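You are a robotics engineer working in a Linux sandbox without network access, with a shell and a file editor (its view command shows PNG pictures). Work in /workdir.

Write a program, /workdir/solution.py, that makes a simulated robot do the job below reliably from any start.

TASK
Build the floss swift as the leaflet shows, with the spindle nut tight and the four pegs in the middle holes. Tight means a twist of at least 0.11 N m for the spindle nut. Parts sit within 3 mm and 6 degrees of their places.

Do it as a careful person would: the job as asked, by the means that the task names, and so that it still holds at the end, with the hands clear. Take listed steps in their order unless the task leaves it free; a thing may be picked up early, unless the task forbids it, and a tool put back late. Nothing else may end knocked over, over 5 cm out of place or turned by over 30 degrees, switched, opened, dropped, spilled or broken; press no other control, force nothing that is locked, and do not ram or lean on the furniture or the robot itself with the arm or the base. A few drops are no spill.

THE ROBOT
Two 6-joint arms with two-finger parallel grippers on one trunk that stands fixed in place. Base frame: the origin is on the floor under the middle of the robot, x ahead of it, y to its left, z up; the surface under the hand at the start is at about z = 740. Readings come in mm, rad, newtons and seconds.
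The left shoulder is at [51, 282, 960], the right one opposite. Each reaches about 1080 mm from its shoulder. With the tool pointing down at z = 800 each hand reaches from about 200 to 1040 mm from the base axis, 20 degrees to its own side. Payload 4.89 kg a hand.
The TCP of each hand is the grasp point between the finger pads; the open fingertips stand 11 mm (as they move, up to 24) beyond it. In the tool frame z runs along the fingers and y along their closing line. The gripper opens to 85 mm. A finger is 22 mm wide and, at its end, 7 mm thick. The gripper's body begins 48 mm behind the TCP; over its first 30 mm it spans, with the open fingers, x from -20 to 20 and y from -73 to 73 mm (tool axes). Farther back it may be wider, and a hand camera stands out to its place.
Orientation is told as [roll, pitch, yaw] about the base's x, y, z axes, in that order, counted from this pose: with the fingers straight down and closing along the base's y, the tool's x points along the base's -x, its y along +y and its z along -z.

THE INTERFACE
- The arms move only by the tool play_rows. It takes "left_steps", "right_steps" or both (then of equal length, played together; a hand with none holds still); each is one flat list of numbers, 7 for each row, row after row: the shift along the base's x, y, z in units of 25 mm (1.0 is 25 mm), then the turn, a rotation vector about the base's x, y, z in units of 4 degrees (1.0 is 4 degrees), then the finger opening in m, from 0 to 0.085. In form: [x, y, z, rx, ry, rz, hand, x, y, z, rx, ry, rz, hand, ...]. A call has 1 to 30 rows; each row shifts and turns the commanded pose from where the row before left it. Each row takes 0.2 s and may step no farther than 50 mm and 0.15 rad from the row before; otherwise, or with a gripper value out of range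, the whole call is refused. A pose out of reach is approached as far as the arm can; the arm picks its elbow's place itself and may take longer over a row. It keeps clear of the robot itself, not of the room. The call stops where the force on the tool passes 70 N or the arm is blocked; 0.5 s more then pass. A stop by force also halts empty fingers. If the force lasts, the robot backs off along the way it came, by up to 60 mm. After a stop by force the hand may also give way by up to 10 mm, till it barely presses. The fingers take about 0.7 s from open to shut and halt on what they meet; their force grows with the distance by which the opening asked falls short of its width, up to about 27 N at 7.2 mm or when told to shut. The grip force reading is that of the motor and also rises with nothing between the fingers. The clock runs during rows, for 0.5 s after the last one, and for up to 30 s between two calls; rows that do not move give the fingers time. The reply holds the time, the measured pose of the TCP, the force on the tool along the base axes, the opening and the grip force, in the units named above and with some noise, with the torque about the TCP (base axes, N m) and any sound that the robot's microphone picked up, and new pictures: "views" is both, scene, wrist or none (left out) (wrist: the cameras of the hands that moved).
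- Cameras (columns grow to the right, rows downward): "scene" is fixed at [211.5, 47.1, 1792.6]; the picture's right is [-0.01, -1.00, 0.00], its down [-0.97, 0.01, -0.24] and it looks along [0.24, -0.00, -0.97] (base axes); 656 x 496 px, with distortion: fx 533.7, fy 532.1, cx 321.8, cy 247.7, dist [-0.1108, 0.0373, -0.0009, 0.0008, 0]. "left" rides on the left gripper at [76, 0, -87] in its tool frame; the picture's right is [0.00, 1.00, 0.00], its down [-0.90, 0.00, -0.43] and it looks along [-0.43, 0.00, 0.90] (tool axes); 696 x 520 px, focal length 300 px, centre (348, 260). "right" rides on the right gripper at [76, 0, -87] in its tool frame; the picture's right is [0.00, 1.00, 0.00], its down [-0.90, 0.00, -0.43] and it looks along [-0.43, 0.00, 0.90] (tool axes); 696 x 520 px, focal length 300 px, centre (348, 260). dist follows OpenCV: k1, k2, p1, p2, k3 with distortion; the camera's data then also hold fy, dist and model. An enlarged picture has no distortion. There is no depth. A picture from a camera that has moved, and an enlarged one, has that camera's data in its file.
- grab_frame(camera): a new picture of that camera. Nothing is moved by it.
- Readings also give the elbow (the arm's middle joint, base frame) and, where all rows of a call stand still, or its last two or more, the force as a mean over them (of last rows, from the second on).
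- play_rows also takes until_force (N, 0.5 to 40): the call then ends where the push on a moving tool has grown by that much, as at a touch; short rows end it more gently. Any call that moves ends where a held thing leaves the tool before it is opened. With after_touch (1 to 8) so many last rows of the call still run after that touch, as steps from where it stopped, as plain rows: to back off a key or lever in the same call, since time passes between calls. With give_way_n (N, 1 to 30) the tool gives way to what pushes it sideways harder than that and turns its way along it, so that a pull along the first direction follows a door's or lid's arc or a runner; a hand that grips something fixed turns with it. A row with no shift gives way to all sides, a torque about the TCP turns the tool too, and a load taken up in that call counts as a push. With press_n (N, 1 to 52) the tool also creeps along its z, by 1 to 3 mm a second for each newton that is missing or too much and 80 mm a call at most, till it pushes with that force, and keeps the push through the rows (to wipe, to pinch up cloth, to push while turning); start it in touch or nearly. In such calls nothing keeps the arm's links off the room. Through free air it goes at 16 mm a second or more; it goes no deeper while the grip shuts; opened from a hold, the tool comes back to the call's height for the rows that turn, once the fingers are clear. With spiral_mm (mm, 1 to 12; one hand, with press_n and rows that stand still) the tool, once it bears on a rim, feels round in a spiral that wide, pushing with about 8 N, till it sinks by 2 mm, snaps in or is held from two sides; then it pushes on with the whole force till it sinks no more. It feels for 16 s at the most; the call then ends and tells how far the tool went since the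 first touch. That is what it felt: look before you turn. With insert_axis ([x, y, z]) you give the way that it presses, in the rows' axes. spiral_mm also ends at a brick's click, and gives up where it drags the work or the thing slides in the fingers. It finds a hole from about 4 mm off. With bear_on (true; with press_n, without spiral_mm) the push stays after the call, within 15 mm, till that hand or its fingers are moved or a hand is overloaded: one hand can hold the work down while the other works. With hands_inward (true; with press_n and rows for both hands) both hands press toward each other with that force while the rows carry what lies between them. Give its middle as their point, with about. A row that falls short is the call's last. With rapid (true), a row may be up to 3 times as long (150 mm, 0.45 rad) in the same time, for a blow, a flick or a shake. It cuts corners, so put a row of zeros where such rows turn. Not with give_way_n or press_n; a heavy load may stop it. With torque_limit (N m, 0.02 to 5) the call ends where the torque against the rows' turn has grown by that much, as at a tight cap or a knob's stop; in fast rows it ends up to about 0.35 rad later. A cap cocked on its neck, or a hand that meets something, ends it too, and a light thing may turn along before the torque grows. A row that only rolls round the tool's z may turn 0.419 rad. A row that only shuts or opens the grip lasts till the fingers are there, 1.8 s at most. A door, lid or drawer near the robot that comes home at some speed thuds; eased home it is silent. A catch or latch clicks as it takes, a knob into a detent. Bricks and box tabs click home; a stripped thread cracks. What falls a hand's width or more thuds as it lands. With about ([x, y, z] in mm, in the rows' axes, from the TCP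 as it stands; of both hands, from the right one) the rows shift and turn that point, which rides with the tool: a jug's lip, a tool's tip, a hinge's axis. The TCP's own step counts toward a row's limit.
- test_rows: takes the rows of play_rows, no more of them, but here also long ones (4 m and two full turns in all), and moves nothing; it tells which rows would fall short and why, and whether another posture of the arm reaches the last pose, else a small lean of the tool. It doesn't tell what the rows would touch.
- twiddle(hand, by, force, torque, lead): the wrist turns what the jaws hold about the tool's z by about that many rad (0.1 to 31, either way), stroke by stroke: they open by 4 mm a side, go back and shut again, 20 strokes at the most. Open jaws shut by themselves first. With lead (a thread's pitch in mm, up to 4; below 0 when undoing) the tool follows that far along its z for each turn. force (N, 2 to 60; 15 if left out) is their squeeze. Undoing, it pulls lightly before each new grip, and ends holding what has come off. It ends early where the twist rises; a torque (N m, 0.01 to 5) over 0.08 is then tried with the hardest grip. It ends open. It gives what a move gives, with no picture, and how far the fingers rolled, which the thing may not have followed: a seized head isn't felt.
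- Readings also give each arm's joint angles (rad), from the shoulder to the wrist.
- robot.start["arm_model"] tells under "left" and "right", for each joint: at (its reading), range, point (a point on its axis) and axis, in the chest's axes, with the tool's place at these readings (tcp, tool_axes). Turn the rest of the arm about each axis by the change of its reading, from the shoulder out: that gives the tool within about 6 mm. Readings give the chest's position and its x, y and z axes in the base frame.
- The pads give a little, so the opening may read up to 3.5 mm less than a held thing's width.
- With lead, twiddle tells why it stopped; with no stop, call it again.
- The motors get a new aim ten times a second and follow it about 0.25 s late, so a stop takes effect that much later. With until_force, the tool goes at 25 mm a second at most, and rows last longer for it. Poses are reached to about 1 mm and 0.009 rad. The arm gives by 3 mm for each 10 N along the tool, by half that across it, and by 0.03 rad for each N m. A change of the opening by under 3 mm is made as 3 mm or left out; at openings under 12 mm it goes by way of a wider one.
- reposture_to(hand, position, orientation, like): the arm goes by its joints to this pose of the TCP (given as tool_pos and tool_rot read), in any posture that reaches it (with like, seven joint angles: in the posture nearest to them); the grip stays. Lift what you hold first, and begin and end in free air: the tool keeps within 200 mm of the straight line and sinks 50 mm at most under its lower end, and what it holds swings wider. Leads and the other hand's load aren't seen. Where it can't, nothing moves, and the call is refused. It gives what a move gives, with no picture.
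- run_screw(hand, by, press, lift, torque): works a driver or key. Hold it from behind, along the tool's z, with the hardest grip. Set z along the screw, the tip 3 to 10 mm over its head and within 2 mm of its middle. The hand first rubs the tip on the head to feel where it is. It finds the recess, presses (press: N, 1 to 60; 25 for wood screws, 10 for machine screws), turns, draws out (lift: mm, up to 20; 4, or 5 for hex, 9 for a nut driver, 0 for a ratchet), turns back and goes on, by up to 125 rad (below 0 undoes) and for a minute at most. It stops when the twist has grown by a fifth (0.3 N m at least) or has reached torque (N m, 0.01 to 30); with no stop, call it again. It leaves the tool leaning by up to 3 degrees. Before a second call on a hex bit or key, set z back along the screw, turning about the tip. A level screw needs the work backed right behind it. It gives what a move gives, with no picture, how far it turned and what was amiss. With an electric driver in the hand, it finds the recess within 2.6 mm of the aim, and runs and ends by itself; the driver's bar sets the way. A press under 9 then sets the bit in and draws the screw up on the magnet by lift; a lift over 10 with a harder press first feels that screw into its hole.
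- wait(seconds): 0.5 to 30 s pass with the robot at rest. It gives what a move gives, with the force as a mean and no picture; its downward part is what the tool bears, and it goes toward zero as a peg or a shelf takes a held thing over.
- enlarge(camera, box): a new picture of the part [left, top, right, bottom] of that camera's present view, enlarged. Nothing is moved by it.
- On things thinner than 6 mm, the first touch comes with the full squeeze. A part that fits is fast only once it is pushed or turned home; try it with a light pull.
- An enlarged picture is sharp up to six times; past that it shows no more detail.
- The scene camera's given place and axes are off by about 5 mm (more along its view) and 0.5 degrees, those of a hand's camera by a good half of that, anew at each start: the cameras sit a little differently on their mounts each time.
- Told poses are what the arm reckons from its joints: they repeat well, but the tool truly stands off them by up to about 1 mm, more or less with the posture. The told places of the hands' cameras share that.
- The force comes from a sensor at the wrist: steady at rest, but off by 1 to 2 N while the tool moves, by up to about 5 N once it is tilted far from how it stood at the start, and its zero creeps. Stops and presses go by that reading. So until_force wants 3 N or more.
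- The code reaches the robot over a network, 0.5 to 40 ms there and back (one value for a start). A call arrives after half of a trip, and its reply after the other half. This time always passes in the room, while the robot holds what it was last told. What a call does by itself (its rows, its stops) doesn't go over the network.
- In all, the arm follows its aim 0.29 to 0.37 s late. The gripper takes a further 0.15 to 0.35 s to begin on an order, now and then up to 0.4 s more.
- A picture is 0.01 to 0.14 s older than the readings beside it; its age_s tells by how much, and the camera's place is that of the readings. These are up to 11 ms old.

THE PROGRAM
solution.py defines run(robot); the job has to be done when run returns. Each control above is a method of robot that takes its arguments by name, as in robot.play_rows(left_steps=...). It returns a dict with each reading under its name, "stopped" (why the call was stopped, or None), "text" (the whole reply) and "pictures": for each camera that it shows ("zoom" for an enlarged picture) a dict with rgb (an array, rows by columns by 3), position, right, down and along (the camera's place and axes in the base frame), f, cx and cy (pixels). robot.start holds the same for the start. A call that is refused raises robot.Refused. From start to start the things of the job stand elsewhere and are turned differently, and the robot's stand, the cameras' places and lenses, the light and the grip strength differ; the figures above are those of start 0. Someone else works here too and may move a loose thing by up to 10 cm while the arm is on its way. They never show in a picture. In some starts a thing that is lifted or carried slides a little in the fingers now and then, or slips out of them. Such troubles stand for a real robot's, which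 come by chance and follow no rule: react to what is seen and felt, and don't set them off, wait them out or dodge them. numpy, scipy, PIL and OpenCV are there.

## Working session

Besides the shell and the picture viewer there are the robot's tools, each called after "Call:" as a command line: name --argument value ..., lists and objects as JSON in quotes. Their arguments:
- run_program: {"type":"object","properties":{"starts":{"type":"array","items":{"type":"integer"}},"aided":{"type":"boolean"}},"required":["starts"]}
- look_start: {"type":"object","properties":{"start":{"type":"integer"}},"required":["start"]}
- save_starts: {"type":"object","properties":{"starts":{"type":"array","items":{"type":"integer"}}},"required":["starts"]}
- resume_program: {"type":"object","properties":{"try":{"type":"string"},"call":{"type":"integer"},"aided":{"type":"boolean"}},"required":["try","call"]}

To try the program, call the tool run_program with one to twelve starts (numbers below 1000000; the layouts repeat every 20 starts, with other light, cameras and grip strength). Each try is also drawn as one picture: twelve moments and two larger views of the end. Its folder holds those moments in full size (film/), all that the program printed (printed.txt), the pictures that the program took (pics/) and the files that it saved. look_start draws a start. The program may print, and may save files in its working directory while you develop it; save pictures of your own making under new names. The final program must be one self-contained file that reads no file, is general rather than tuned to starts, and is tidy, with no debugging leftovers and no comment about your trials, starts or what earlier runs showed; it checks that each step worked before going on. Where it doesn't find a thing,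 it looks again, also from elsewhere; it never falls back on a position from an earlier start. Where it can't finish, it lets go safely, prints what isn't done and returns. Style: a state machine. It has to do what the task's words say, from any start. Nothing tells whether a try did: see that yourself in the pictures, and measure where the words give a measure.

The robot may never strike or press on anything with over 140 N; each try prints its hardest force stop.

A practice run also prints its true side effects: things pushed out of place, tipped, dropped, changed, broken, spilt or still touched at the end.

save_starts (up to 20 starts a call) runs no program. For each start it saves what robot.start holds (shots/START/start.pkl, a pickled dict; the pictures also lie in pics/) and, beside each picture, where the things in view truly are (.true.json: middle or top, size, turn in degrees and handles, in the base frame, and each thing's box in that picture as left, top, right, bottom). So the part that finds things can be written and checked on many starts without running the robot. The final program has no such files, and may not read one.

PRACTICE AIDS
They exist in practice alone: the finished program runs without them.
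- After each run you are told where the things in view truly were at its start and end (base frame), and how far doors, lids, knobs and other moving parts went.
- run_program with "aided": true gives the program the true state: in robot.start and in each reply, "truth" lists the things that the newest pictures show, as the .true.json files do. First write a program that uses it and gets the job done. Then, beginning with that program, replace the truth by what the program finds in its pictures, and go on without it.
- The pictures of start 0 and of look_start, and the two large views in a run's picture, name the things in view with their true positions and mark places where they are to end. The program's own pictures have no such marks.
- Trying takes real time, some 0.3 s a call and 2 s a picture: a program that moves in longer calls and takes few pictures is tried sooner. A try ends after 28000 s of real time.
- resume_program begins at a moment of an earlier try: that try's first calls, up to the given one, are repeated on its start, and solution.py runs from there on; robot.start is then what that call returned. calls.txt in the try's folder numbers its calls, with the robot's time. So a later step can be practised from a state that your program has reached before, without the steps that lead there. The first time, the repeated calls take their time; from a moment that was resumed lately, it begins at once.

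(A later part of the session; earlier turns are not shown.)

```bash
cd /workdir; ls; ls src dev runs | head -120; wc -l src/*.py
```

```text
dev
dump.py
dump.txt
pics
runs
shots
solution.py
src
start0
dev:
base0.py
base1.py
e1.py
e10.py
e11.py
e2.py
e3.py
e4.py
e5.py
e6.py
e7.py
e8.py
e9.py
lib.py
mont.py
mounts.pkl
sol.py
t0.py
t1.py
t2.py
t3.py
t4.py
t5.py
t6.py
t7.py
t8.py
t9.py

runs:
002_start11
003_start0
004_start0
005_start0
006_start0
006_start10
006_start9
007_start0
008_start0
009_start0
010_start0
011_start0
012_start0
013_start100
013_start101
013_start102
013_start103
013_start104
013_start105
013_start106
013_start107
013_start108
013_start109
013_start110
013_start111
014_start112
014_start113
014_start114
014_start115
014_start116
014_start117
014_start118
014_start119
015_start0

src:
a_geometry.py
b_models.py
c_vision.py
  149 src/a_geometry.py
  149 src/b_models.py
  171 src/c_vision.py
  469 total
```

```bash
cd /workdir; cat src/a_geometry.py src/b_models.py
```

```text
"""Builds the floss swift: feet, hub, washers, arms, spindle nut and four pegs.

Lengths are in mm and angles in rad; a pose is a 4 x 4 matrix. Every part is found by fitting
the edges of its model to pictures of the hand cameras, and a state machine does the steps.
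"""
from functools import lru_cache

import cv2
import numpy as np
from scipy.spatial.transform import Rotation

# ---------------------------------------------------------------------------------- geometry

X, Y, Z = np.eye(3)
DEGREE = np.pi / 180
norm = np.linalg.norm


def pose(place=(0, 0, 0), turn=(0, 0, 0)):
    """The pose at a place, turned by a rotation vector."""
    matrix = np.eye(4)
    matrix[:3, :3] = cv2.Rodrigues(np.array(turn, float))[0]
    matrix[:3, 3] = place
    return matrix


def inverse(matrix):
    return np.linalg.inv(matrix)


def carry(matrix, points):
    return np.asarray(points, float) @ matrix[:3, :3].T + matrix[:3, 3]


def nudged(matrix, shift=(0, 0, 0), turn=(0, 0, 0), about=None):
    """The pose turned about a point (its own origin by default), then shifted."""
    about = matrix[:3, 3] if about is None else np.asarray(about, float)
    return pose(about + shift, turn) @ pose(-about) @ matrix


def turn_between(first, second):
    return Rotation.from_matrix(second[:3, :3] @ first[:3, :3].T).as_rotvec()


def swing(first, second):
    """The shortest turn that takes one direction to another."""
    axis = np.cross(first, second)
    return unit(axis) * np.arctan2(norm(axis), np.dot(first, second))


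def unit(vectors):
    return vectors / np.maximum(norm(vectors, axis=-1, keepdims=True), 1e-9)


def wrap(angle, period=2 * np.pi):
    return (angle + period / 2) % period - period / 2


def heading(matrix):
    return np.arctan2(matrix[1, 0], matrix[0, 0])


def lean(matrix):
    """The angle between a pose's z axis and the vertical, either way up."""
    return np.arccos(min(1.0, abs(matrix[2, 2])))


class Solids:
    """A set of boxes and cylinders, each with a pose and half sizes."""

    def __init__(self, poses=(), halves=(), rounds=()):
        self.poses = np.array(poses, float).reshape(-1, 4, 4)
        self.halves = np.array(halves, float).reshape(-1, 3)
        self.rounds = np.array(rounds, bool)

    def __add__(self, other):
        return Solids(np.r_[self.poses, other.poses], np.r_[self.halves, other.halves],
                      np.r_[self.rounds, other.rounds])

    def at(self, matrix):
        return Solids(matrix @ self.poses, self.halves, self.rounds)

    def near(self, points, reach):
        """Those that may come within reach of the points."""
        middle = (points.max(0) + points.min(0)) / 2
        keep = self.distances(middle[None])[:, 0] < norm(points - middle, axis=1).max() + reach
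        return Solids(self.poses[keep], self.halves[keep], self.rounds[keep])

    def local(self, points):
        return (points[None] - self.poses[:, None, :3, 3]) @ self.poses[:, :3, :3]

    def distances(self, points):
        """Signed distances, a row for each solid and a column for each point."""
        local = self.local(points)
        beyond = np.abs(local) - self.halves[:, None]
        tubes = local[self.rounds]
        beyond[self.rounds, :, 0] = np.hypot(tubes[..., 0], tubes[..., 1]) - self.halves[self.rounds, :1]
        beyond[self.rounds, :, 1] = -1e3
        outside = np.maximum(beyond, 0)
        return np.sqrt(np.einsum('spk,spk->sp', outside, outside)) + np.minimum(beyond.max(2), 0)

    def clearance(self, points, enough=30.0):
        return self.near(points, enough).distances(points).min(initial=enough)

    def hide(self, eye, points, grow=0.0):
        """Which points lie behind one of the solids, seen from the eye."""
        start = self.local(eye[None])
        ray = self.local(points) - start + 1e-9
        halves = self.halves[:, None] + grow
        first, second = (-halves - start) / ray, (halves - start) / ray
        enter, leave = np.minimum(first, second).max(2), np.maximum(first, second).min(2)
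        start, ray = start[self.rounds, :, :2], ray[self.rounds, :, :2]
        speed = (ray ** 2).sum(2)
        middle = -(start * ray).sum(2) / speed
        square = middle ** 2 - ((start ** 2).sum(2) - halves[self.rounds, :, 0] ** 2) / speed
        half = np.sqrt(np.maximum(square, 0))
        enter[self.rounds] = np.maximum(enter[self.rounds], middle - half)
        leave[self.rounds] = np.minimum(leave[self.rounds], middle + half)
        return ((enter < leave) & (enter < 1) & (leave > 0)).any(0)

    def skin(self, spacing):
        """Points spread over the surfaces."""
        points = []
        for matrix, half, is_round in zip(self.poses, self.halves, self.rounds):
            counts = np.maximum(2 + is_round, np.ceil(2 * half / spacing).astype(int) + 1)
            grid = np.stack(np.meshgrid(*[np.linspace(-1, 1, n) for n in counts]), -1).reshape(-1, 3)
            grid = grid[np.abs(grid).max(1) > 0.999]
            if is_round:
                grid[:, :2] = unit(grid[:, :2]) * np.abs(grid[:, :2]).max(1, keepdims=True)
            points.append(carry(matrix, grid * half))
        return np.concatenate(points)


def box(xs, ys, zs):
    spans = np.array([xs, ys, zs], float)
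    return Solids(pose(spans.mean(1)), np.ptp(spans, axis=1) / 2, [False])


def tube(radius, zs, x=0.0, y=0.0):
    return Solids(pose((x, y, np.mean(zs))), (radius, radius, np.ptp(zs) / 2), [True])


def link(first, second, thickness, half_width):
    """A box between two points of the y-z plane."""
    first, second = np.r_[0.0, first], np.r_[0.0, second]
    return Solids(pose((first + second) / 2, swing(Z, unit(second - first))),
                  (half_width, thickness / 2, norm(second - first) / 2 + thickness / 3), [False])


# ------------------------------------------------------------------------------------ models

def line(first, second, spacing=3.0):
    """An edge: rows of a point and the edge's direction there."""
    first, second = np.array(first, float), np.array(second, float)
    count = max(4, int(norm(second - first) / spacing))
    points = first + np.outer(np.linspace(0, 1, count + 2)[1:-1], second - first)
    return np.c_[points, np.tile(unit(second - first), (count, 1))]


def ring(radius, z, x=0.0, y=0.0):
    angle = np.linspace(0, 2 * np.pi, int(14 + 1.5 * radius), endpoint=False)
    cos, sin = np.cos(angle), np.sin(angle)
    return np.c_[x + radius * cos, y + radius * sin, z + 0 * cos, -sin, cos, 0 * cos]


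def box_edges(xs, ys, zs, spacing=3.0):
    return ([line((xs[0], y, z), (xs[1], y, z), spacing) for y in ys for z in zs]
            + [line((x, ys[0], z), (x, ys[1], z), spacing) for x in xs for z in zs]
            + [line((x, y, zs[0]), (x, y, zs[1]), spacing) for x in xs for y in ys])


class Shape:
    """A rigid thing: its solids, its sharp edges, and the flanks of what is turned about its z."""

    def __init__(self, name, tint, solids, edges, flanks=(), width=0.0, bulk=None):
        self.name, self.tint, self.solids, self.width = name, tint, solids, width
        self.edges, self.flanks = edges, flanks
        self.bulk = solids if bulk is None else bulk
        self.points = self.bulk.skin(max(5.0, np.max(self.bulk.halves) / 20))
        self.is_round = self.bulk.rounds.all()
        self.height = np.ptp(self.points[:, 2])

    def outline(self, eye):
        """Samples of all edges as seen from the eye, and the number of each one's edge."""
        edges = list(self.edges)
        bearing, reach = np.arctan2(eye[1], eye[0]), np.hypot(eye[0], eye[1])
        for (r0, z0), (r1, z1) in self.flanks:
            cos = (r0 + (r1 - r0) * (eye[2] - z0) / (z1 - z0)) / max(reach, 1e-6)
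            if abs(cos) < 0.9:
                for angle in bearing + np.arccos(cos) * np.array([-1, 1]):
                    side = np.array([np.cos(angle), np.sin(angle), 0])
                    edges.append(line(r0 * side + z0 * Z, r1 * side + z1 * Z, 2.0))
        return np.concatenate(edges), np.repeat(np.arange(len(edges)), [len(e) for e in edges])


def bar_parts(length, width, height, notch, holes):
    """Solids and edges of a bar along x with a half-lap notch in its top."""
    end, side, top, lip = length / 2, width / 2, height / 2, notch / 2 + NOTCH_CHAMFER
    sides = (-side, side)
    solids = box((-end, end), sides, (-top, 0))
    edges = [line((-end, y, -top), (end, y, -top)) for y in sides]
    edges += [line((-notch / 2, y, 0), (notch / 2, y, 0)) for y in sides]
    for way in (-1, 1):
        solids += box((way * notch / 2, way * end), sides, (-top, top))
        edges += [line((way * lip, y, top), (way * end, y, top)) for y in sides]
        edges += [line((way * end, y, -top), (way * end, y, top)) for y in sides]
        edges += [line((way * x, -side, z), (way * x, side, z))
                  for x, z in ((end, -top), (end, top), (lip, top), (notch / 2, 0))]
    edges += [ring(4.25 if x else 4.4, z, x) for x in holes for z in (-top, top if x else 0)]
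    return solids, edges


def disc(name, tint, radius, height, chamfer, bore):
    top = height / 2
    edges = [ring(r, way * z) for way in (-1, 1)
             for r, z in ((radius, top - chamfer), (radius - chamfer, top), (bore, top))]
    flank = ((radius, chamfer - top), (radius, top - chamfer))
    solids = tube(radius, (chamfer - top, top - chamfer)) + tube(radius - chamfer, (-top, top))
    return Shape(name, tint, solids, edges, [flank], 2 * radius)


def spindle_foot():
    solids, edges = bar_parts(220, 40, 18, 40.3, ())
    rod = tube(4, (0, SHOULDER)) + tube(3, (SHOULDER, TIP - 1))
    edges += [ring(3.9, SHOULDER + 0.3), ring(2.05, TIP)]
    flanks = [((4, 2), (4, SHOULDER - 1)), ((3, SHOULDER), (3, TIP - 1))]
    return Shape('spindle foot', 'wood', solids + rod, edges, flanks, 40, solids)


def peg():
    stem, body, head = ((3.95, -38.1), (3.95, -25.5)), ((7.45, -25.5), (7.45, 26.5)), ((9.1, 26.5), (9.5, 33))
    solids = (tube(3.95, (-38, -25.5)) + tube(2.7, (-39.5, -38)) + tube(7.45, (-25.5, 26.5))
              + tube(9.1, (26.5, 35)) + tube(7.85, (35, 38.5)))
    edges = [ring(*stem[0]), ring(*body[0]), ring(*head[0]), ring(7.85, 38.5)]
    return Shape('peg', 'purple', solids, edges, [stem, body, head], 18.6)


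def board():
    plate, rack = ((-155, 155), (-370, 370), (-9, 0)), ((-110.5, 110.5), (-210, -180), (0, 16))
    pins = [tube(r, (0, top), x, -275) for x in (-5, 75) for r, top in ((8, 9), (4, 14))]
    solids = sum(pins, box(*plate) + box(*rack) + tube(4, (0, 8), -90, -275))
    return Shape('board', 'board', solids, box_edges(*plate, 12.0)[:8] + box_edges(*rack, 6.0)[:8],
                 bulk=box(*plate))


NOTCH_CHAMFER = 1.5
SHOULDER, TIP = 66.0, 75.0          # heights on the spindle, from the middle of its foot
PEG_HOLE = 98.0                     # from the spindle to an arm's middle hole
PEG_STEM = 14.0

BOARD = board()
SPINDLE_FOOT = spindle_foot()
CROSS_FOOT = Shape('cross foot', 'wood', *bar_parts(220, 40, 18, 40.3, (0,)), width=40)
ARM = Shape('arm', 'wood', *bar_parts(270, 30, 16, 30.3, (-122, -98, -74, 0, 74, 98, 122)), width=30)
HUB = disc('hub', 'wood', 19.92, 30, 1.0, 5.15)
WASHER = disc('washer', 'white', 15, 5, 0.4, 4.85)
NUT = disc('spindle nut', 'brass', 12.8, 14, 0.75, 4.33)
PEG = peg()


def fingertip(opening):
    """How far the fingertips stand beyond the TCP."""
    return 10.8 + np.sqrt(57.49 ** 2 - (37 - (85.3 - opening) / 2) ** 2) - 44


@lru_cache(maxsize=None)
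def gripper(opening):
    """The solids of a hand in its tool frame."""
    tip, half = fingertip(opening), opening / 2
    solids = tube(37.5, (-150, -63)) + box((-11, 11), (-19, 19), (-63, -48.6))
    for way in (-1, 1):
        inner, outer = (way * (half + 7.5), tip - 45), (way * (half + 25.5), tip - 51)
        solids += box((-11, 11), (way * half, way * (half + 7)), (tip - 37.4, tip))
        solids += box((-8, 8), (way * (half + 7), way * (half + 14)), (tip - 45, tip - 6))
        solids += link(inner, outer, 14, 13.5)
        solids += link((way * 13.2, -77.5), inner, 12, 19.5)
        solids += link((way * (55 + 0.15 * opening), -63 - 0.28 * opening), outer, 13, 19.5)
    return solids


def hand_marks(opening):
    """The edges of the finger pads and of the palm that a hand's own camera sees."""
    tip, edges = fingertip(opening), []
    for way in (-1, 1):
        face, rubber, back = way * (opening / 2 + np.array([0, 1.5, 6.56]))
        edges += [line(*ends, spacing) for *ends, spacing in (
            ((-10.95, face, tip - 34), (-10.95, face, tip - 5), 2),
            ((-6, face, tip), (6, face, tip), 1.5),
            ((10.95, rubber, tip - 29), (10.95, rubber, tip - 5), 2),
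            ((10.95, back, tip - 25), (10.95, back, tip - 5), 2),
            ((10.13, face, tip - 2.27), (10.13, back, tip - 2.27), 0.8),
            ((10.95, rubber, tip - 37.4), (10.95, back - 2 * way, tip - 37.4), 0.6),
            ((10.25, way * 7.86, -48.66), (10.25, way * 18.48, -48.66), 1),
            ((10.14, 0, -50.71), (10.25, way * 7.86, -48.66), 0.8),
            ((10.25, way * 18.48, -48.66), (11.35, way * 18.48, -51.66), 0.6))]
    return Shape('hand', None, tube(37.5, (-150, -140)), edges)
```

```bash
cd /workdir; cat src/c_vision.py dev/lib.py dev/t8.py
```

```text
# ------------------------------------------------------------------------------------ vision

CAMERA_MOUNT = pose((76.2, 0, -86.6), -25.5 * DEGREE * Y) @ pose(turn=90 * DEGREE * Z)
COLOUR_AXES = np.float32([[0.3, 0.5, 0.2], [0.8, 0, -0.8], [-0.4, 0.8, -0.4]])


class View:
    """A picture of a hand's camera, as log brightness, red against blue and green against both."""

    def __init__(self, picture, tool, mount, opening):
        self.tool, self.camera = tool, tool @ mount
        self.eye = self.camera[:3, 3]
        self.focal, self.centre = picture['f'], np.array([picture['cx'], picture['cy']]) - 0.5
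        rgb = picture['rgb'].astype(np.float32) + 16
        self.plain, self.image = cv2.transform(rgb, COLOUR_AXES), cv2.transform(np.log(rgb), COLOUR_AXES)
        self.size = np.array(self.image.shape[1::-1])
        self.hand = gripper(round(opening)).at(tool)

    def project(self, points):
        local = (points - self.eye) @ self.camera[:3, :3]
        return local[..., :2] * (self.focal / np.maximum(local[..., 2:], 1.0)) + self.centre

    def pixel_size(self, points):
        return (points - self.eye) @ self.camera[:3, 2] / self.focal

    def covers(self, points, border=4):
        pixels = self.project(points)
        return ((pixels > border) & (pixels < self.size - 1 - border)).all(-1)

    def read(self, points, image=None):
        pixels = self.project(points).astype(np.float32)
        image = self.image if image is None else image
        return cv2.remap(image, pixels, None, cv2.INTER_LINEAR, borderMode=cv2.BORDER_REPLICATE)


class Trace:
    """The visible edge samples of a shape in one view, in the shape's own frame."""

    def __init__(self, view, shape, at, others, margin):
        samples, edges = shape.outline(carry(inverse(at), view.eye))
        keep = view.covers(carry(at, samples[:, :3]))
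        samples, edges = samples[keep], edges[keep]
        points = carry(at, samples[:, :3])
        keep = ~shape.solids.at(at).hide(view.eye, points, -0.12)
        samples, edges, points = samples[keep], edges[keep], points[keep]
        if others is not None and len(points):
            before = points + (4 * margin + 1) * unit(view.eye - points)
            around = (others + view.hand).near(np.r_[points, [view.eye]], margin)
            keep = ~(around.hide(view.eye, before, margin) | around.hide(view.eye, points, -0.6))
            samples, edges = samples[keep], edges[keep]
        self.view, self.samples, self.edges = view, samples, edges
        self.weights = np.minimum(1, np.sqrt(12 / np.bincount(edges, minlength=1)[edges]))

    def place(self, at):
        """The samples' points, their directions along the edge and those across it."""
        points, along = carry(at, self.samples[:, :3]), self.samples[:, 3:] @ at[:3, :3].T
        return points, along, unit(np.cross(along, points - self.view.eye))

    def scan(self, at, reach):
        """Looks across each edge for steps of colour and keeps their offsets and strengths."""
        self.points, along, self.across = self.place(at)
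        self.pixel = self.view.pixel_size(self.points)
        step = np.maximum(0.7 * self.pixel, reach / 14)[:, None]
        offsets = np.arange(-16, 17) * step
        lines = self.points[:, None] + offsets[..., None] * self.across[:, None]
        aside = (along * np.minimum(1.5 * step, 1.2 * self.pixel[:, None] + 0.2))[:, None]
        colour = sum(self.view.read(lines + k * aside, self.view.plain) for k in (-1, 0, 1))
        change = norm(colour[:, 2:] - colour[:, :-2], axis=2) / colour[:, 8:-8, :1].mean(1)
        before, here, after = change[:, :-2], change[:, 1:-1], change[:, 2:]
        peak = (here >= before) & (here > after)
        bend = np.minimum(before - 2 * here + after, -1e-6)
        self.offsets = offsets[:, 2:-2] + step * np.clip((before - after) / (2 * bend), -1, 1)
        contrast = np.maximum(here - np.quantile(change, 0.3, axis=1)[:, None], 0)
        noise = 0.015 + 1.5 * np.median(change)
        self.strengths = peak * contrast ** 2 / (contrast ** 2 + noise ** 2)
        self.strengths *= 0.6 + 0.4 * contrast / (contrast + 0.3)

    def match(self, at, spread):
        """For each sample: its point, the offset to the likeliest step and the trust in that."""
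        points = carry(at, self.samples[:, :3])
        gaps = self.offsets - ((points - self.points) * self.across).sum(1)[:, None]
        spread = np.maximum(spread, 0.8 * self.pixel)[:, None]
        trust = self.strengths * np.exp(-0.5 * (gaps / spread) ** 2)
        rows, best = np.arange(len(points)), trust.argmax(1)
        return points, gaps[rows, best], trust[rows, best]


class Fit:
    """A shape's pose, with the share of its visible edges that the pictures bear out."""

    def __init__(self, at, quality=0.0, seen=0.0):
        self.at, self.quality, self.seen = at, quality, seen

    @property
    def merit(self):
        return self.seen * (self.quality - 0.35)


def sweep(views, shape, starts, reach, others):
    """Slides each start level over the pictures; gives the pose whose edges meet most contrast."""
    grain = max(1.0, reach / 7, min(view.pixel_size(starts[0][:3, 3]) for view in views))
    steps = np.arange(-round(reach / grain), round(reach / grain) + 1) * grain
    shifts = np.stack(np.meshgrid(steps, steps), -1).reshape(-1, 2)
    scores, mass = np.zeros((len(starts), len(shifts))), np.full((len(starts), 1), 10.0)
    for view in views:
        blur = max(0.7 * grain / max(view.pixel_size(starts[0][:3, 3]), 0.02), 0.5)
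        image, trace = cv2.GaussianBlur(view.image, (0, 0), min(blur, 12)), None
        for k, start in enumerate(starts):
            if trace is None or shape.is_round:
                trace = Trace(view, shape, start, others, 1.0)
            if len(trace.samples) < 8:
                continue
            every = 1 + len(trace.samples) // 160
            points, _, across = (part[::every] for part in trace.place(start))
            pixels = view.project(points)
            moves = np.stack([view.project(points + axis) - pixels for axis in (X, Y)], 1)
            middles = pixels[:, None] + shifts @ moves
            aside = (view.project(points + grain * across) - pixels)[:, None]
            sides = [cv2.remap(image, (middles + way * aside).astype(np.float32), None,
                               cv2.INTER_LINEAR, borderMode=cv2.BORDER_REPLICATE) for way in (-1, 1)]
            change = norm(sides[0] - sides[1], axis=2)
            scores[k] += every * trace.weights[::every] @ (change / (change + 0.15))
            mass[k] += trace.weights.sum()
    scores = scores / mass - 0.01 * (norm(shifts, axis=1) / max(reach, 1)) ** 2
    k, best = np.unravel_index(scores.argmax(), scores.shape)
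    return nudged(starts[k], (*shifts[best], 0)), grain


def refine(views, shape, start, slack, others, reach=2.0, expected=None, axes=np.eye(3)):
    """Draws a shape's edges onto those in the pictures.

    slack tells how far the pose may stray from the expected one: three shifts in mm and three
    turns in degrees, along the given axes.
    """
    expected = start if expected is None else expected
    frame = np.kron(np.eye(2), axes)
    stiffness = frame @ np.diag((np.array(slack) * np.repeat([1, DEGREE], 3)) ** -2.0) @ frame.T
    at = start
    for span in (reach, max(reach / 3, 0.6), 0.5):
        traces = [Trace(view, shape, at, others, 0.6 + span / 3) for view in views]
        traces = [trace for trace in traces if len(trace.samples) >= 6]
        if not traces:
            return Fit(at)
        for trace in traces:
            trace.scan(at, span)
        for spread in span * np.array([0.7, 0.5, 0.35, 0.25]):
            stray = np.r_[at[:3, 3] - expected[:3, 3], turn_between(expected, at)]
            normal, pull = stiffness.copy(), -stiffness @ stray
            for trace in traces:
                points, gaps, trust = trace.match(at, spread)
                rows = np.c_[trace.across, np.cross(points - at[:3, 3], trace.across)]
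                weights = trust * trace.weights / (0.1 ** 2 + trace.pixel ** 2 + (spread / 2) ** 2)
                normal += rows.T @ (rows * weights[:, None])
                pull += rows.T @ (weights * gaps)
            step = np.linalg.solve(normal, pull)
            at = nudged(at, step[:3], step[3:])
    seen = sum(trace.weights.sum() for trace in traces)
    borne = sum(trace.weights @ np.minimum(1, trace.match(at, 0.25)[2] / 0.6) for trace in traces)
    return Fit(at, borne / seen, seen)


def calibrate(picture, opening):
    """The camera's true pose on the hand, from where the pads and the palm appear."""
    view, shape, fits = View(picture, np.eye(4), CAMERA_MOUNT, opening), hand_marks(opening), []
    for depth in np.arange(-10, 11, 2.0):
        start, _ = sweep([view], shape, [pose(depth * Z)], 7.0, None)
        fits.append(refine([view], shape, start, (4, 4, 5, 0.4, 0.4, 0.4), None, 1.5, np.eye(4)))
    fit = max(fits, key=lambda fit: fit.merit)
    return Fit(inverse(fit.at) @ CAMERA_MOUNT, fit.quality, fit.seen)


import sys,glob,pickle,time,json,os
import numpy as np, cv2
np.set_printoptions(precision=2,suppress=True,linewidth=200)
src=''.join(open(f).read() for f in sorted(glob.glob('/workdir/src/[a-z]_*.py')))
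open('/workdir/dev/sol.py','w').write(src)
sys.path.insert(0,'/workdir/dev')
import sol
from sol import *
R0=np.diag([-1.,1,-1,1])
def toolpose(s,h):
    m=np.eye(4); m[:3,:3]=Rotation.from_euler('xyz',s[h+'_tool_rot']).as_matrix(); m=m@R0; m[:3,3]=s[h+'_tool_pos']; return m
def load(f):
    D=pickle.load(open(f,'rb')); s=D['state']; p=list(D['reply']['pictures'].values())[0]
    h=min(('left','right'),key=lambda h:abs(np.linalg.norm(np.array(p['position'])-s[h+'_tool_pos'])-115))
    return p,toolpose(s,h),s[h+'_opening'],h,D['reply'].get('truth')
def one(pat): return sorted(glob.glob(pat))[0]
def view_of(f,mounts=None):
    p,t,o,h,tr=load(f); v=View(p,t,mounts[h] if mounts else CAMERA_MOUNT,o); v.rgb=p['rgb']; v.h=h; v.truth=tr; return v
def canvas(v,s=2): return cv2.resize(v.rgb,None,fx=s,fy=s,interpolation=cv2.INTER_CUBIC)
def draw(im,v,shape,at,others=Solids(),s=2,col=None):
    t=Trace(v,shape,at,others,0.8)
    if len(t.samples)<1: return im
    t.scan(at,0.5); P,g,tr=t.match(at,0.25)
    for q,w in zip(v.project(P),tr):
        cv2.circle(im,tuple(np.round(((q+.5)*s-.5)*16).astype(int)),20,col or ((0,255,0) if w>.3 else (255,0,0)),-1,cv2.LINE_AA,4)
    return im
def save(ims,cols=2,scale=1.0,out='/workdir/pics/m.png'):
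    if scale!=1: ims=[cv2.resize(i,None,fx=scale,fy=scale,interpolation=cv2.INTER_AREA) for i in ims]
    h=max(i.shape[0] for i in ims); w=max(i.shape[1] for i in ims); cols=min(cols,len(ims))
    W=np.zeros((h*((len(ims)+cols-1)//cols),w*cols,3),np.uint8)
    for k,i in enumerate(ims): W[k//cols*h:k//cols*h+i.shape[0],k%cols*w:k%cols*w+i.shape[1]]=i
    cv2.imwrite(out,W[...,::-1])
def six(m): return np.r_[m[:3,3],np.degrees(Rotation.from_matrix(m[:3,:3]).as_rotvec())]
RUNS=sorted(glob.glob('/workdir/runs/01[34]_start1*'))
from lib import *
M=pickle.load(open('mounts.pkl','rb'))
FLIP=pose(turn=(np.pi,0,0)); Q=pose(turn=(0,0,np.pi/2))
def report(sh,cases,reach=.8,ids=None):
    rows={}; errs=[]
    for v,at,slack,others in cases:
        f=refine([v],sh,at,slack,others,2.0); errs.append(np.r_[f.at[:3,3]-at[:3,3],np.degrees(turn_between(at,f.at)),f.quality])
        t=Trace(v,sh,f.at,others,.8); t.scan(f.at,reach); P,g,tr=t.match(f.at,reach*.6); ac=t.across@f.at[:3,:3]
        for e in np.unique(t.edges):
            k=t.edges==e; p=t.samples[k,:3]; rad=unit(p*[1,1,0]); isring=e>=len(sh.edges) or np.ptp(sh.edges[e][:,3])>1
            A=np.c_[(ac[k]*rad).sum(1),ac[k,2]] if isring else ac[k]
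            key=int(e) if e<len(sh.edges) else 'f%.0f'%(np.mean(p[:,2])//10*10)
            rows.setdefault(key,[]).append((A,g[k],tr[k],p))
    errs=np.array(errs); print(sh.name,len(errs),'mean',errs.mean(0),'std',errs.std(0))
    for e,L in rows.items():
        A,g,w,p=(np.concatenate(x) for x in zip(*L)); 
        s=np.linalg.solve(A.T@(A*w[:,None])+.3*np.eye(A.shape[1]),A.T@(w*g)); 
        if len(g)>25: print('   ',e,'r/z' if A.shape[1]==2 else 'xyz',np.round([np.hypot(*p[0,:2]),p[0,2]] if A.shape[1]==2 else p.mean(0),1),'d',s,'n',len(g),'trust',w.mean().round(2),'rms',np.sqrt(np.average((g-A@s)**2,weights=w+1e-9)).round(2))
def T(d): return pickle.load(open(d+'/truth.pkl','rb'))
def c(d,n,i=0): return np.array(T(d)[n][i]['centre'],float)
def V(d,tag): return view_of(one(f'{d}/c*_{tag}.pkl'),M[d])
def brd(d): s=c(d,'spindle foot'); return pose((s[0]-5,s[1],749))
if __name__=='__main__':
  S=(2,2,.5,.1,.1,.3)
  report(PEG,[(V(d,'peg'),pose(c(d,'swift peg',1)*[1,1,0]+[0,0,790.5]),(2,2,.5,1,1,1),BOARD.solids.at(brd(d))) for d in RUNS])
  d='/workdir/runs/015_start0'; v=V(d,'held'); D=pickle.load(open(f'{d}/c029_side.pkl','rb')); Tl=toolpose(D['state'],'right'); h=pose((0,0,834-790.5),(np.pi,0,0))
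  report(PEG,[(v,v.tool@h,(2,2,1,1,1,1),Solids())]*3+[(view_of(f'{d}/c029_side.pkl',M[d]),Tl@h,(2,2,2,1,1,1),gripper(18).at(Tl))]*3)
  report(SPINDLE_FOOT,[(V(d,'spindle'),pose(c(d,'spindle foot')*[1,1,0]+[0,0,758])@Q,(2,2,2,.1,.1,.3),Solids()) for d in RUNS]+[(view_of('/workdir/runs/003_start0/'+f+'.pkl',M['/workdir/runs/003_start0']),pose((500,100,758))@Q,S,Solids()) for f in('c014_sptop','c018_sptop','c021_spside')])
  report(WASHER,[(V(d,'washer'),pose(c(d,'nylon washer')*[1,1,0]+[0,0,760.5]),(2,2,2,.1,.1,.3),Solids()) for d in RUNS])
  report(HUB,[(V(d,'hub'),pose(c(d,'wooden hub')),(2,2,2,.1,.1,.3),Solids()) for d in RUNS if T(d)['wooden hub'][0]['tilt']==0])
  report(NUT,[(V(d,'nut'),pose(c(d,'spindle nut')),(2,2,2,.1,.1,.3),Solids()) for d in RUNS if T(d)['spindle nut'][0]['tilt']==0])
  report(BOARD,[(V(d,t),brd(d),(3,3,3,.1,.1,.3),Solids()) for d in RUNS for t in('surveyR','spindlefull')],2.5)
```

```bash
cd /workdir; cat dev/base1.py; cat dev/e11.py; ls runs/013_start100 runs/013_start100/pics | head -60; cat dev/t9.py
```

```text
import numpy as np, pickle, time, re
from scipy.spatial.transform import Rotation as Rot
R0=np.diag([-1.,1,-1])
def Rz(a): return Rot.from_euler('z',a).as_matrix()
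def Ry(a): return Rot.from_euler('y',a).as_matrix()
def Rx(a): return Rot.from_euler('x',a).as_matrix()
def down(yaw=0): return Rz(np.radians(yaw))@R0
def log(*a):
    with open('log.txt','a') as f: print(*a,file=f)
def tip(w): return np.interp(w,[0,16,30,40,60,85],[23.8,24,23.4,22.5,18.8,10.8])
class B:
    def __init__(s,robot):
        s.r=robot; s.last=dict(robot.start); s.n=0
        s.grip={h:(s.last[h+'_opening']/1000 if s.last[h+'_grip_force']<3 else 0.0) for h in('left','right')}
        s.grip={h:min(.085,g) for h,g in s.grip.items()}
        s.truth=robot.start.get('truth')
        s.cp={h:s.pos(h) for h in('left','right')}; s.cR={h:s.rot(h) for h in('left','right')}
    def call(s,name,tag='',**k):
        r=getattr(s.r,name)(**k); s.n+=1
        s.last.update({a:b for a,b in r.items()})
        if r.get('pictures'):
            pickle.dump(dict(tag=tag,reply=r,state={a:b for a,b in s.last.items() if a not in('pictures','truth')}),open(f'c{s.n:03d}_{tag}.pkl','wb'))
        return r
    def pos(s,h): return np.array(s.last[h+'_tool_pos'],float)
    def rot(s,h): return Rot.from_euler('xyz',s.last[h+'_tool_rot']).as_matrix()@R0
    def show(s,h,t=''):
        L=s.last
        log(s.n,t,L['time_s'],L[h+'_tool_pos'],L[h+'_tool_rot'],'F',L[h+'_wrist_force'],'T',L[h+'_wrist_torque'],'o',L[h+'_opening'],L[h+'_grip_force'],L['stopped'] or '',*[l for l in L['text'].split('\n') if not l.startswith(('left_','right_','chest','time_s','stopped')) and 'joints allow' not in l])
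    def sync(s,h): s.cp[h]=s.pos(h); s.cR[h]=s.rot(h)
    def move(s,h,p=None,R=None,grip=None,step=45,hold=0,d=None,tag='',**k):
        if grip is not None: s.grip[h]=grip/1000
        dp=np.zeros(3) if p is None else np.array(p,float)-s.cp[h]
        if d is not None: dp=np.array(d,float)
        w=np.zeros(3) if R is None else Rot.from_matrix(R@s.cR[h].T).as_rotvec()
        n=max(1,int(np.ceil(np.linalg.norm(dp)/step)),int(np.ceil(np.linalg.norm(w)/0.14)))
        n=min(n,30-hold)
        rows=list(np.r_[dp/25/n,np.degrees(w)/4/n,s.grip[h]])*n+[0,0,0,0,0,0,s.grip[h]]*hold
        r=s.call('play_rows',**{h+'_steps':[float(x) for x in rows]},**k)
        s.cp[h]=s.cp[h]+dp; s.cR[h]=Rot.from_rotvec(w).as_matrix()@s.cR[h]
        if r['stopped'] or 'press_n' in k: s.sync(h)
        s.show(h,tag); return r
    def pic(s,h,tag=''):
        return s.call('grab_frame',tag=tag,camera=h)['pictures'][h]
    def zoom(s,h,P,w=116,tag=''):
        R=s.rot(h); c=s.pos(h)+R@[76,0,-87]
        A=np.array([[0,1,0],[-.9024,0,-.4309],[-.4309,0,.9024]])@R.T
        q=A@(np.array(P)-c); u,v=[348,260]+299.6*q[:2]/q[2]
        hh=w*520/696
        u=np.clip(u,w/2,696-w/2); v=np.clip(v,hh/2,520-hh/2)
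        return s.call('enlarge',tag=tag,camera=h,box=[float(u-w/2),float(v-hh/2),float(u+w/2),float(v+hh/2)])['pictures']['zoom']
    def things(s,name):
        return [t for t in s.last['truth'] if t['name']==name]
    def tell(s,*names):
        for t in s.last.get('truth',[]):
            if t['name'] in names: log('      ',t['name'],t['centre'],t['yaw'],t['tilt'],t['foot_top_z'])
def run(robot):
    b=B(robot); L,R='left','right'
    b.move(L,[500,300,1050],down(0)); b.move(L,[500,300,900],hold=3); b.call('enlarge',tag='fingersL',camera=L,box=[174,240,522,500])
    b.move(L,[503+100+60,365,830],hold=3); b.zoom(L,[603,365,765],200,'holesA')
    b.move(L,[503+50+76,365,900],hold=3); b.zoom(L,[553,365,765],330,'holesB')
    b.move(L,[503-100+76,365,830],hold=3); b.zoom(L,[403,365,765],230,'holesC')
    b.move(L,[503-100+76,430,830],hold=3); b.zoom(L,[403,430,765],230,'holesD')
    b.move(L,[503+20,430+80,800],hold=3); b.zoom(L,[503,445,757],150,'notchside')
    b.move(L,[500,300,1000]); b.move(L,[500,200,1000],down(-90),hold=3)
    b.move(R,[600,-150,1000]); b.move(R,[465,-95,900],down(0),hold=3); b.call('enlarge',tag='fingersR',camera=R,box=[174,240,522,500])
    b.move(R,grip=36); b.move(R,[465,-95,834]); b.move(R,grip=0,tag='close'); b.move(R,[465,-95,930],step=15,hold=3); b.zoom(R,[465,-95,890],200,'held')
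    b.move(R,[465+30,-95,930],step=15,hold=3); b.zoom(R,[465,-95,765],116,'rackhole')
    b.move(R,[500,0,970],down(90),step=15); b.move(R,[500,105,978],Rx(np.radians(45))@down(90),step=15,hold=4)
    b.pic(L,'side'); b.zoom(L,[500,136,947],200,'side'); b.zoom(L,[500,156,927],116,'side'); b.tell('swift peg')
    b.move(L,[500,300,1000]); b.move(R,[500,0,970],down(90),step=15);  b.move(R,[465,-95,930],down(0),step=15)
    b.move(L,[405+130,-95+150,900],down(0),hold=3); b.zoom(L,[405,-95,805],200,'standing')
runs/013_start100:
c003_locateL.pkl
c004_locateR.pkl
c006_surveyL.pkl
c007_surveyR.pkl
c008_fingersL.pkl
c009_fingersR.pkl
c011_cross.pkl
c012_hub.pkl
c014_armA.pkl
c015_nut.pkl
c017_armB.pkl
c018_washer.pkl
c021_peg.pkl
c023_spindle.pkl
c024_spindlefull.pkl
calls.txt
film
film.png
log.txt
pics
printed.txt
solution.py
truth.pkl

runs/013_start100/pics:
000_left.json
000_left.png
000_right.json
000_right.png
000_scene.json
000_scene.png
003_left.json
003_left.png
004_right.json
004_right.png
007_left.json
007_left.png
008_right.json
008_right.png
009_zoom.json
009_zoom.png
010_zoom.json
010_zoom.png
012_left.json
012_left.png
013_zoom.json
013_zoom.png
015_left.json
015_left.png
016_zoom.json
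016_zoom.png
019_left.json
019_left.png
020_zoom.json
020_zoom.png
023_zoom.json
023_zoom.png
026_zoom.json
026_zoom.png
from t8 import *
out={}
for d in RUNS:
  b=brd(d)[:3,3]; tt=T(d)
  pts={'board':[b+[x,y,0] for x in(-100,0,100) for y in(-150,150)],'table':[b+[x,y,-9] for x in(-100,0,100) for y in(-440,440)],
   'foot':[c(d,'spindle foot')*[1,1,0]+[0,y,767] for y in(-90,-70,-50,50,70,90)],'arm':[c(d,'swift arm',i)+[x,0,8] for x in(-50,-35,35,50) for i in(0,1)],
   'rack':[b+[x,-195,16] for x in(-105,-60,0)],'hub':[c(d,'wooden hub')+[x,y,15] for x in(-9,9) for y in(-9,9)],'nut':[c(d,'spindle nut')+[x,y,7] for x in(-6,6) for y in(-6,6)],
   'washer':[c(d,'nylon washer')+[x,y,2] for x in(-7,7) for y in(-7,7)],'peg':[c(d,'swift peg',i)+[0,0,z] for i in(0,2) for z in(-10,10,30)]}
  for tag in('surveyL','surveyR','locateL','locateR'):
    v=V(d,tag); col={}
    for k,P in pts.items():
        P=np.array(P); ok=v.covers(P)&~v.hand.hide(v.eye,P,2)
        if ok.sum()>=2: col[k]=np.median(v.read(P[ok][None])[0],0)
    im=v.image[::4,::4].reshape(-1,3); br=im[im[:,0]>np.quantile(im[:,0],.5)]; br=br[br[:,0]<5.55]; ref=np.median(br,0)
    for k in col:
        out.setdefault(k,[]).append(np.r_[col[k],col[k]-ref,col[k]-col.get('board',np.nan)])
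for k,L in out.items():
    L=np.array(L); print(k,len(L)); print('   min',np.nanmin(L,0)); print('   med',np.nanmedian(L,0)); print('   max',np.nanmax(L,0))
```

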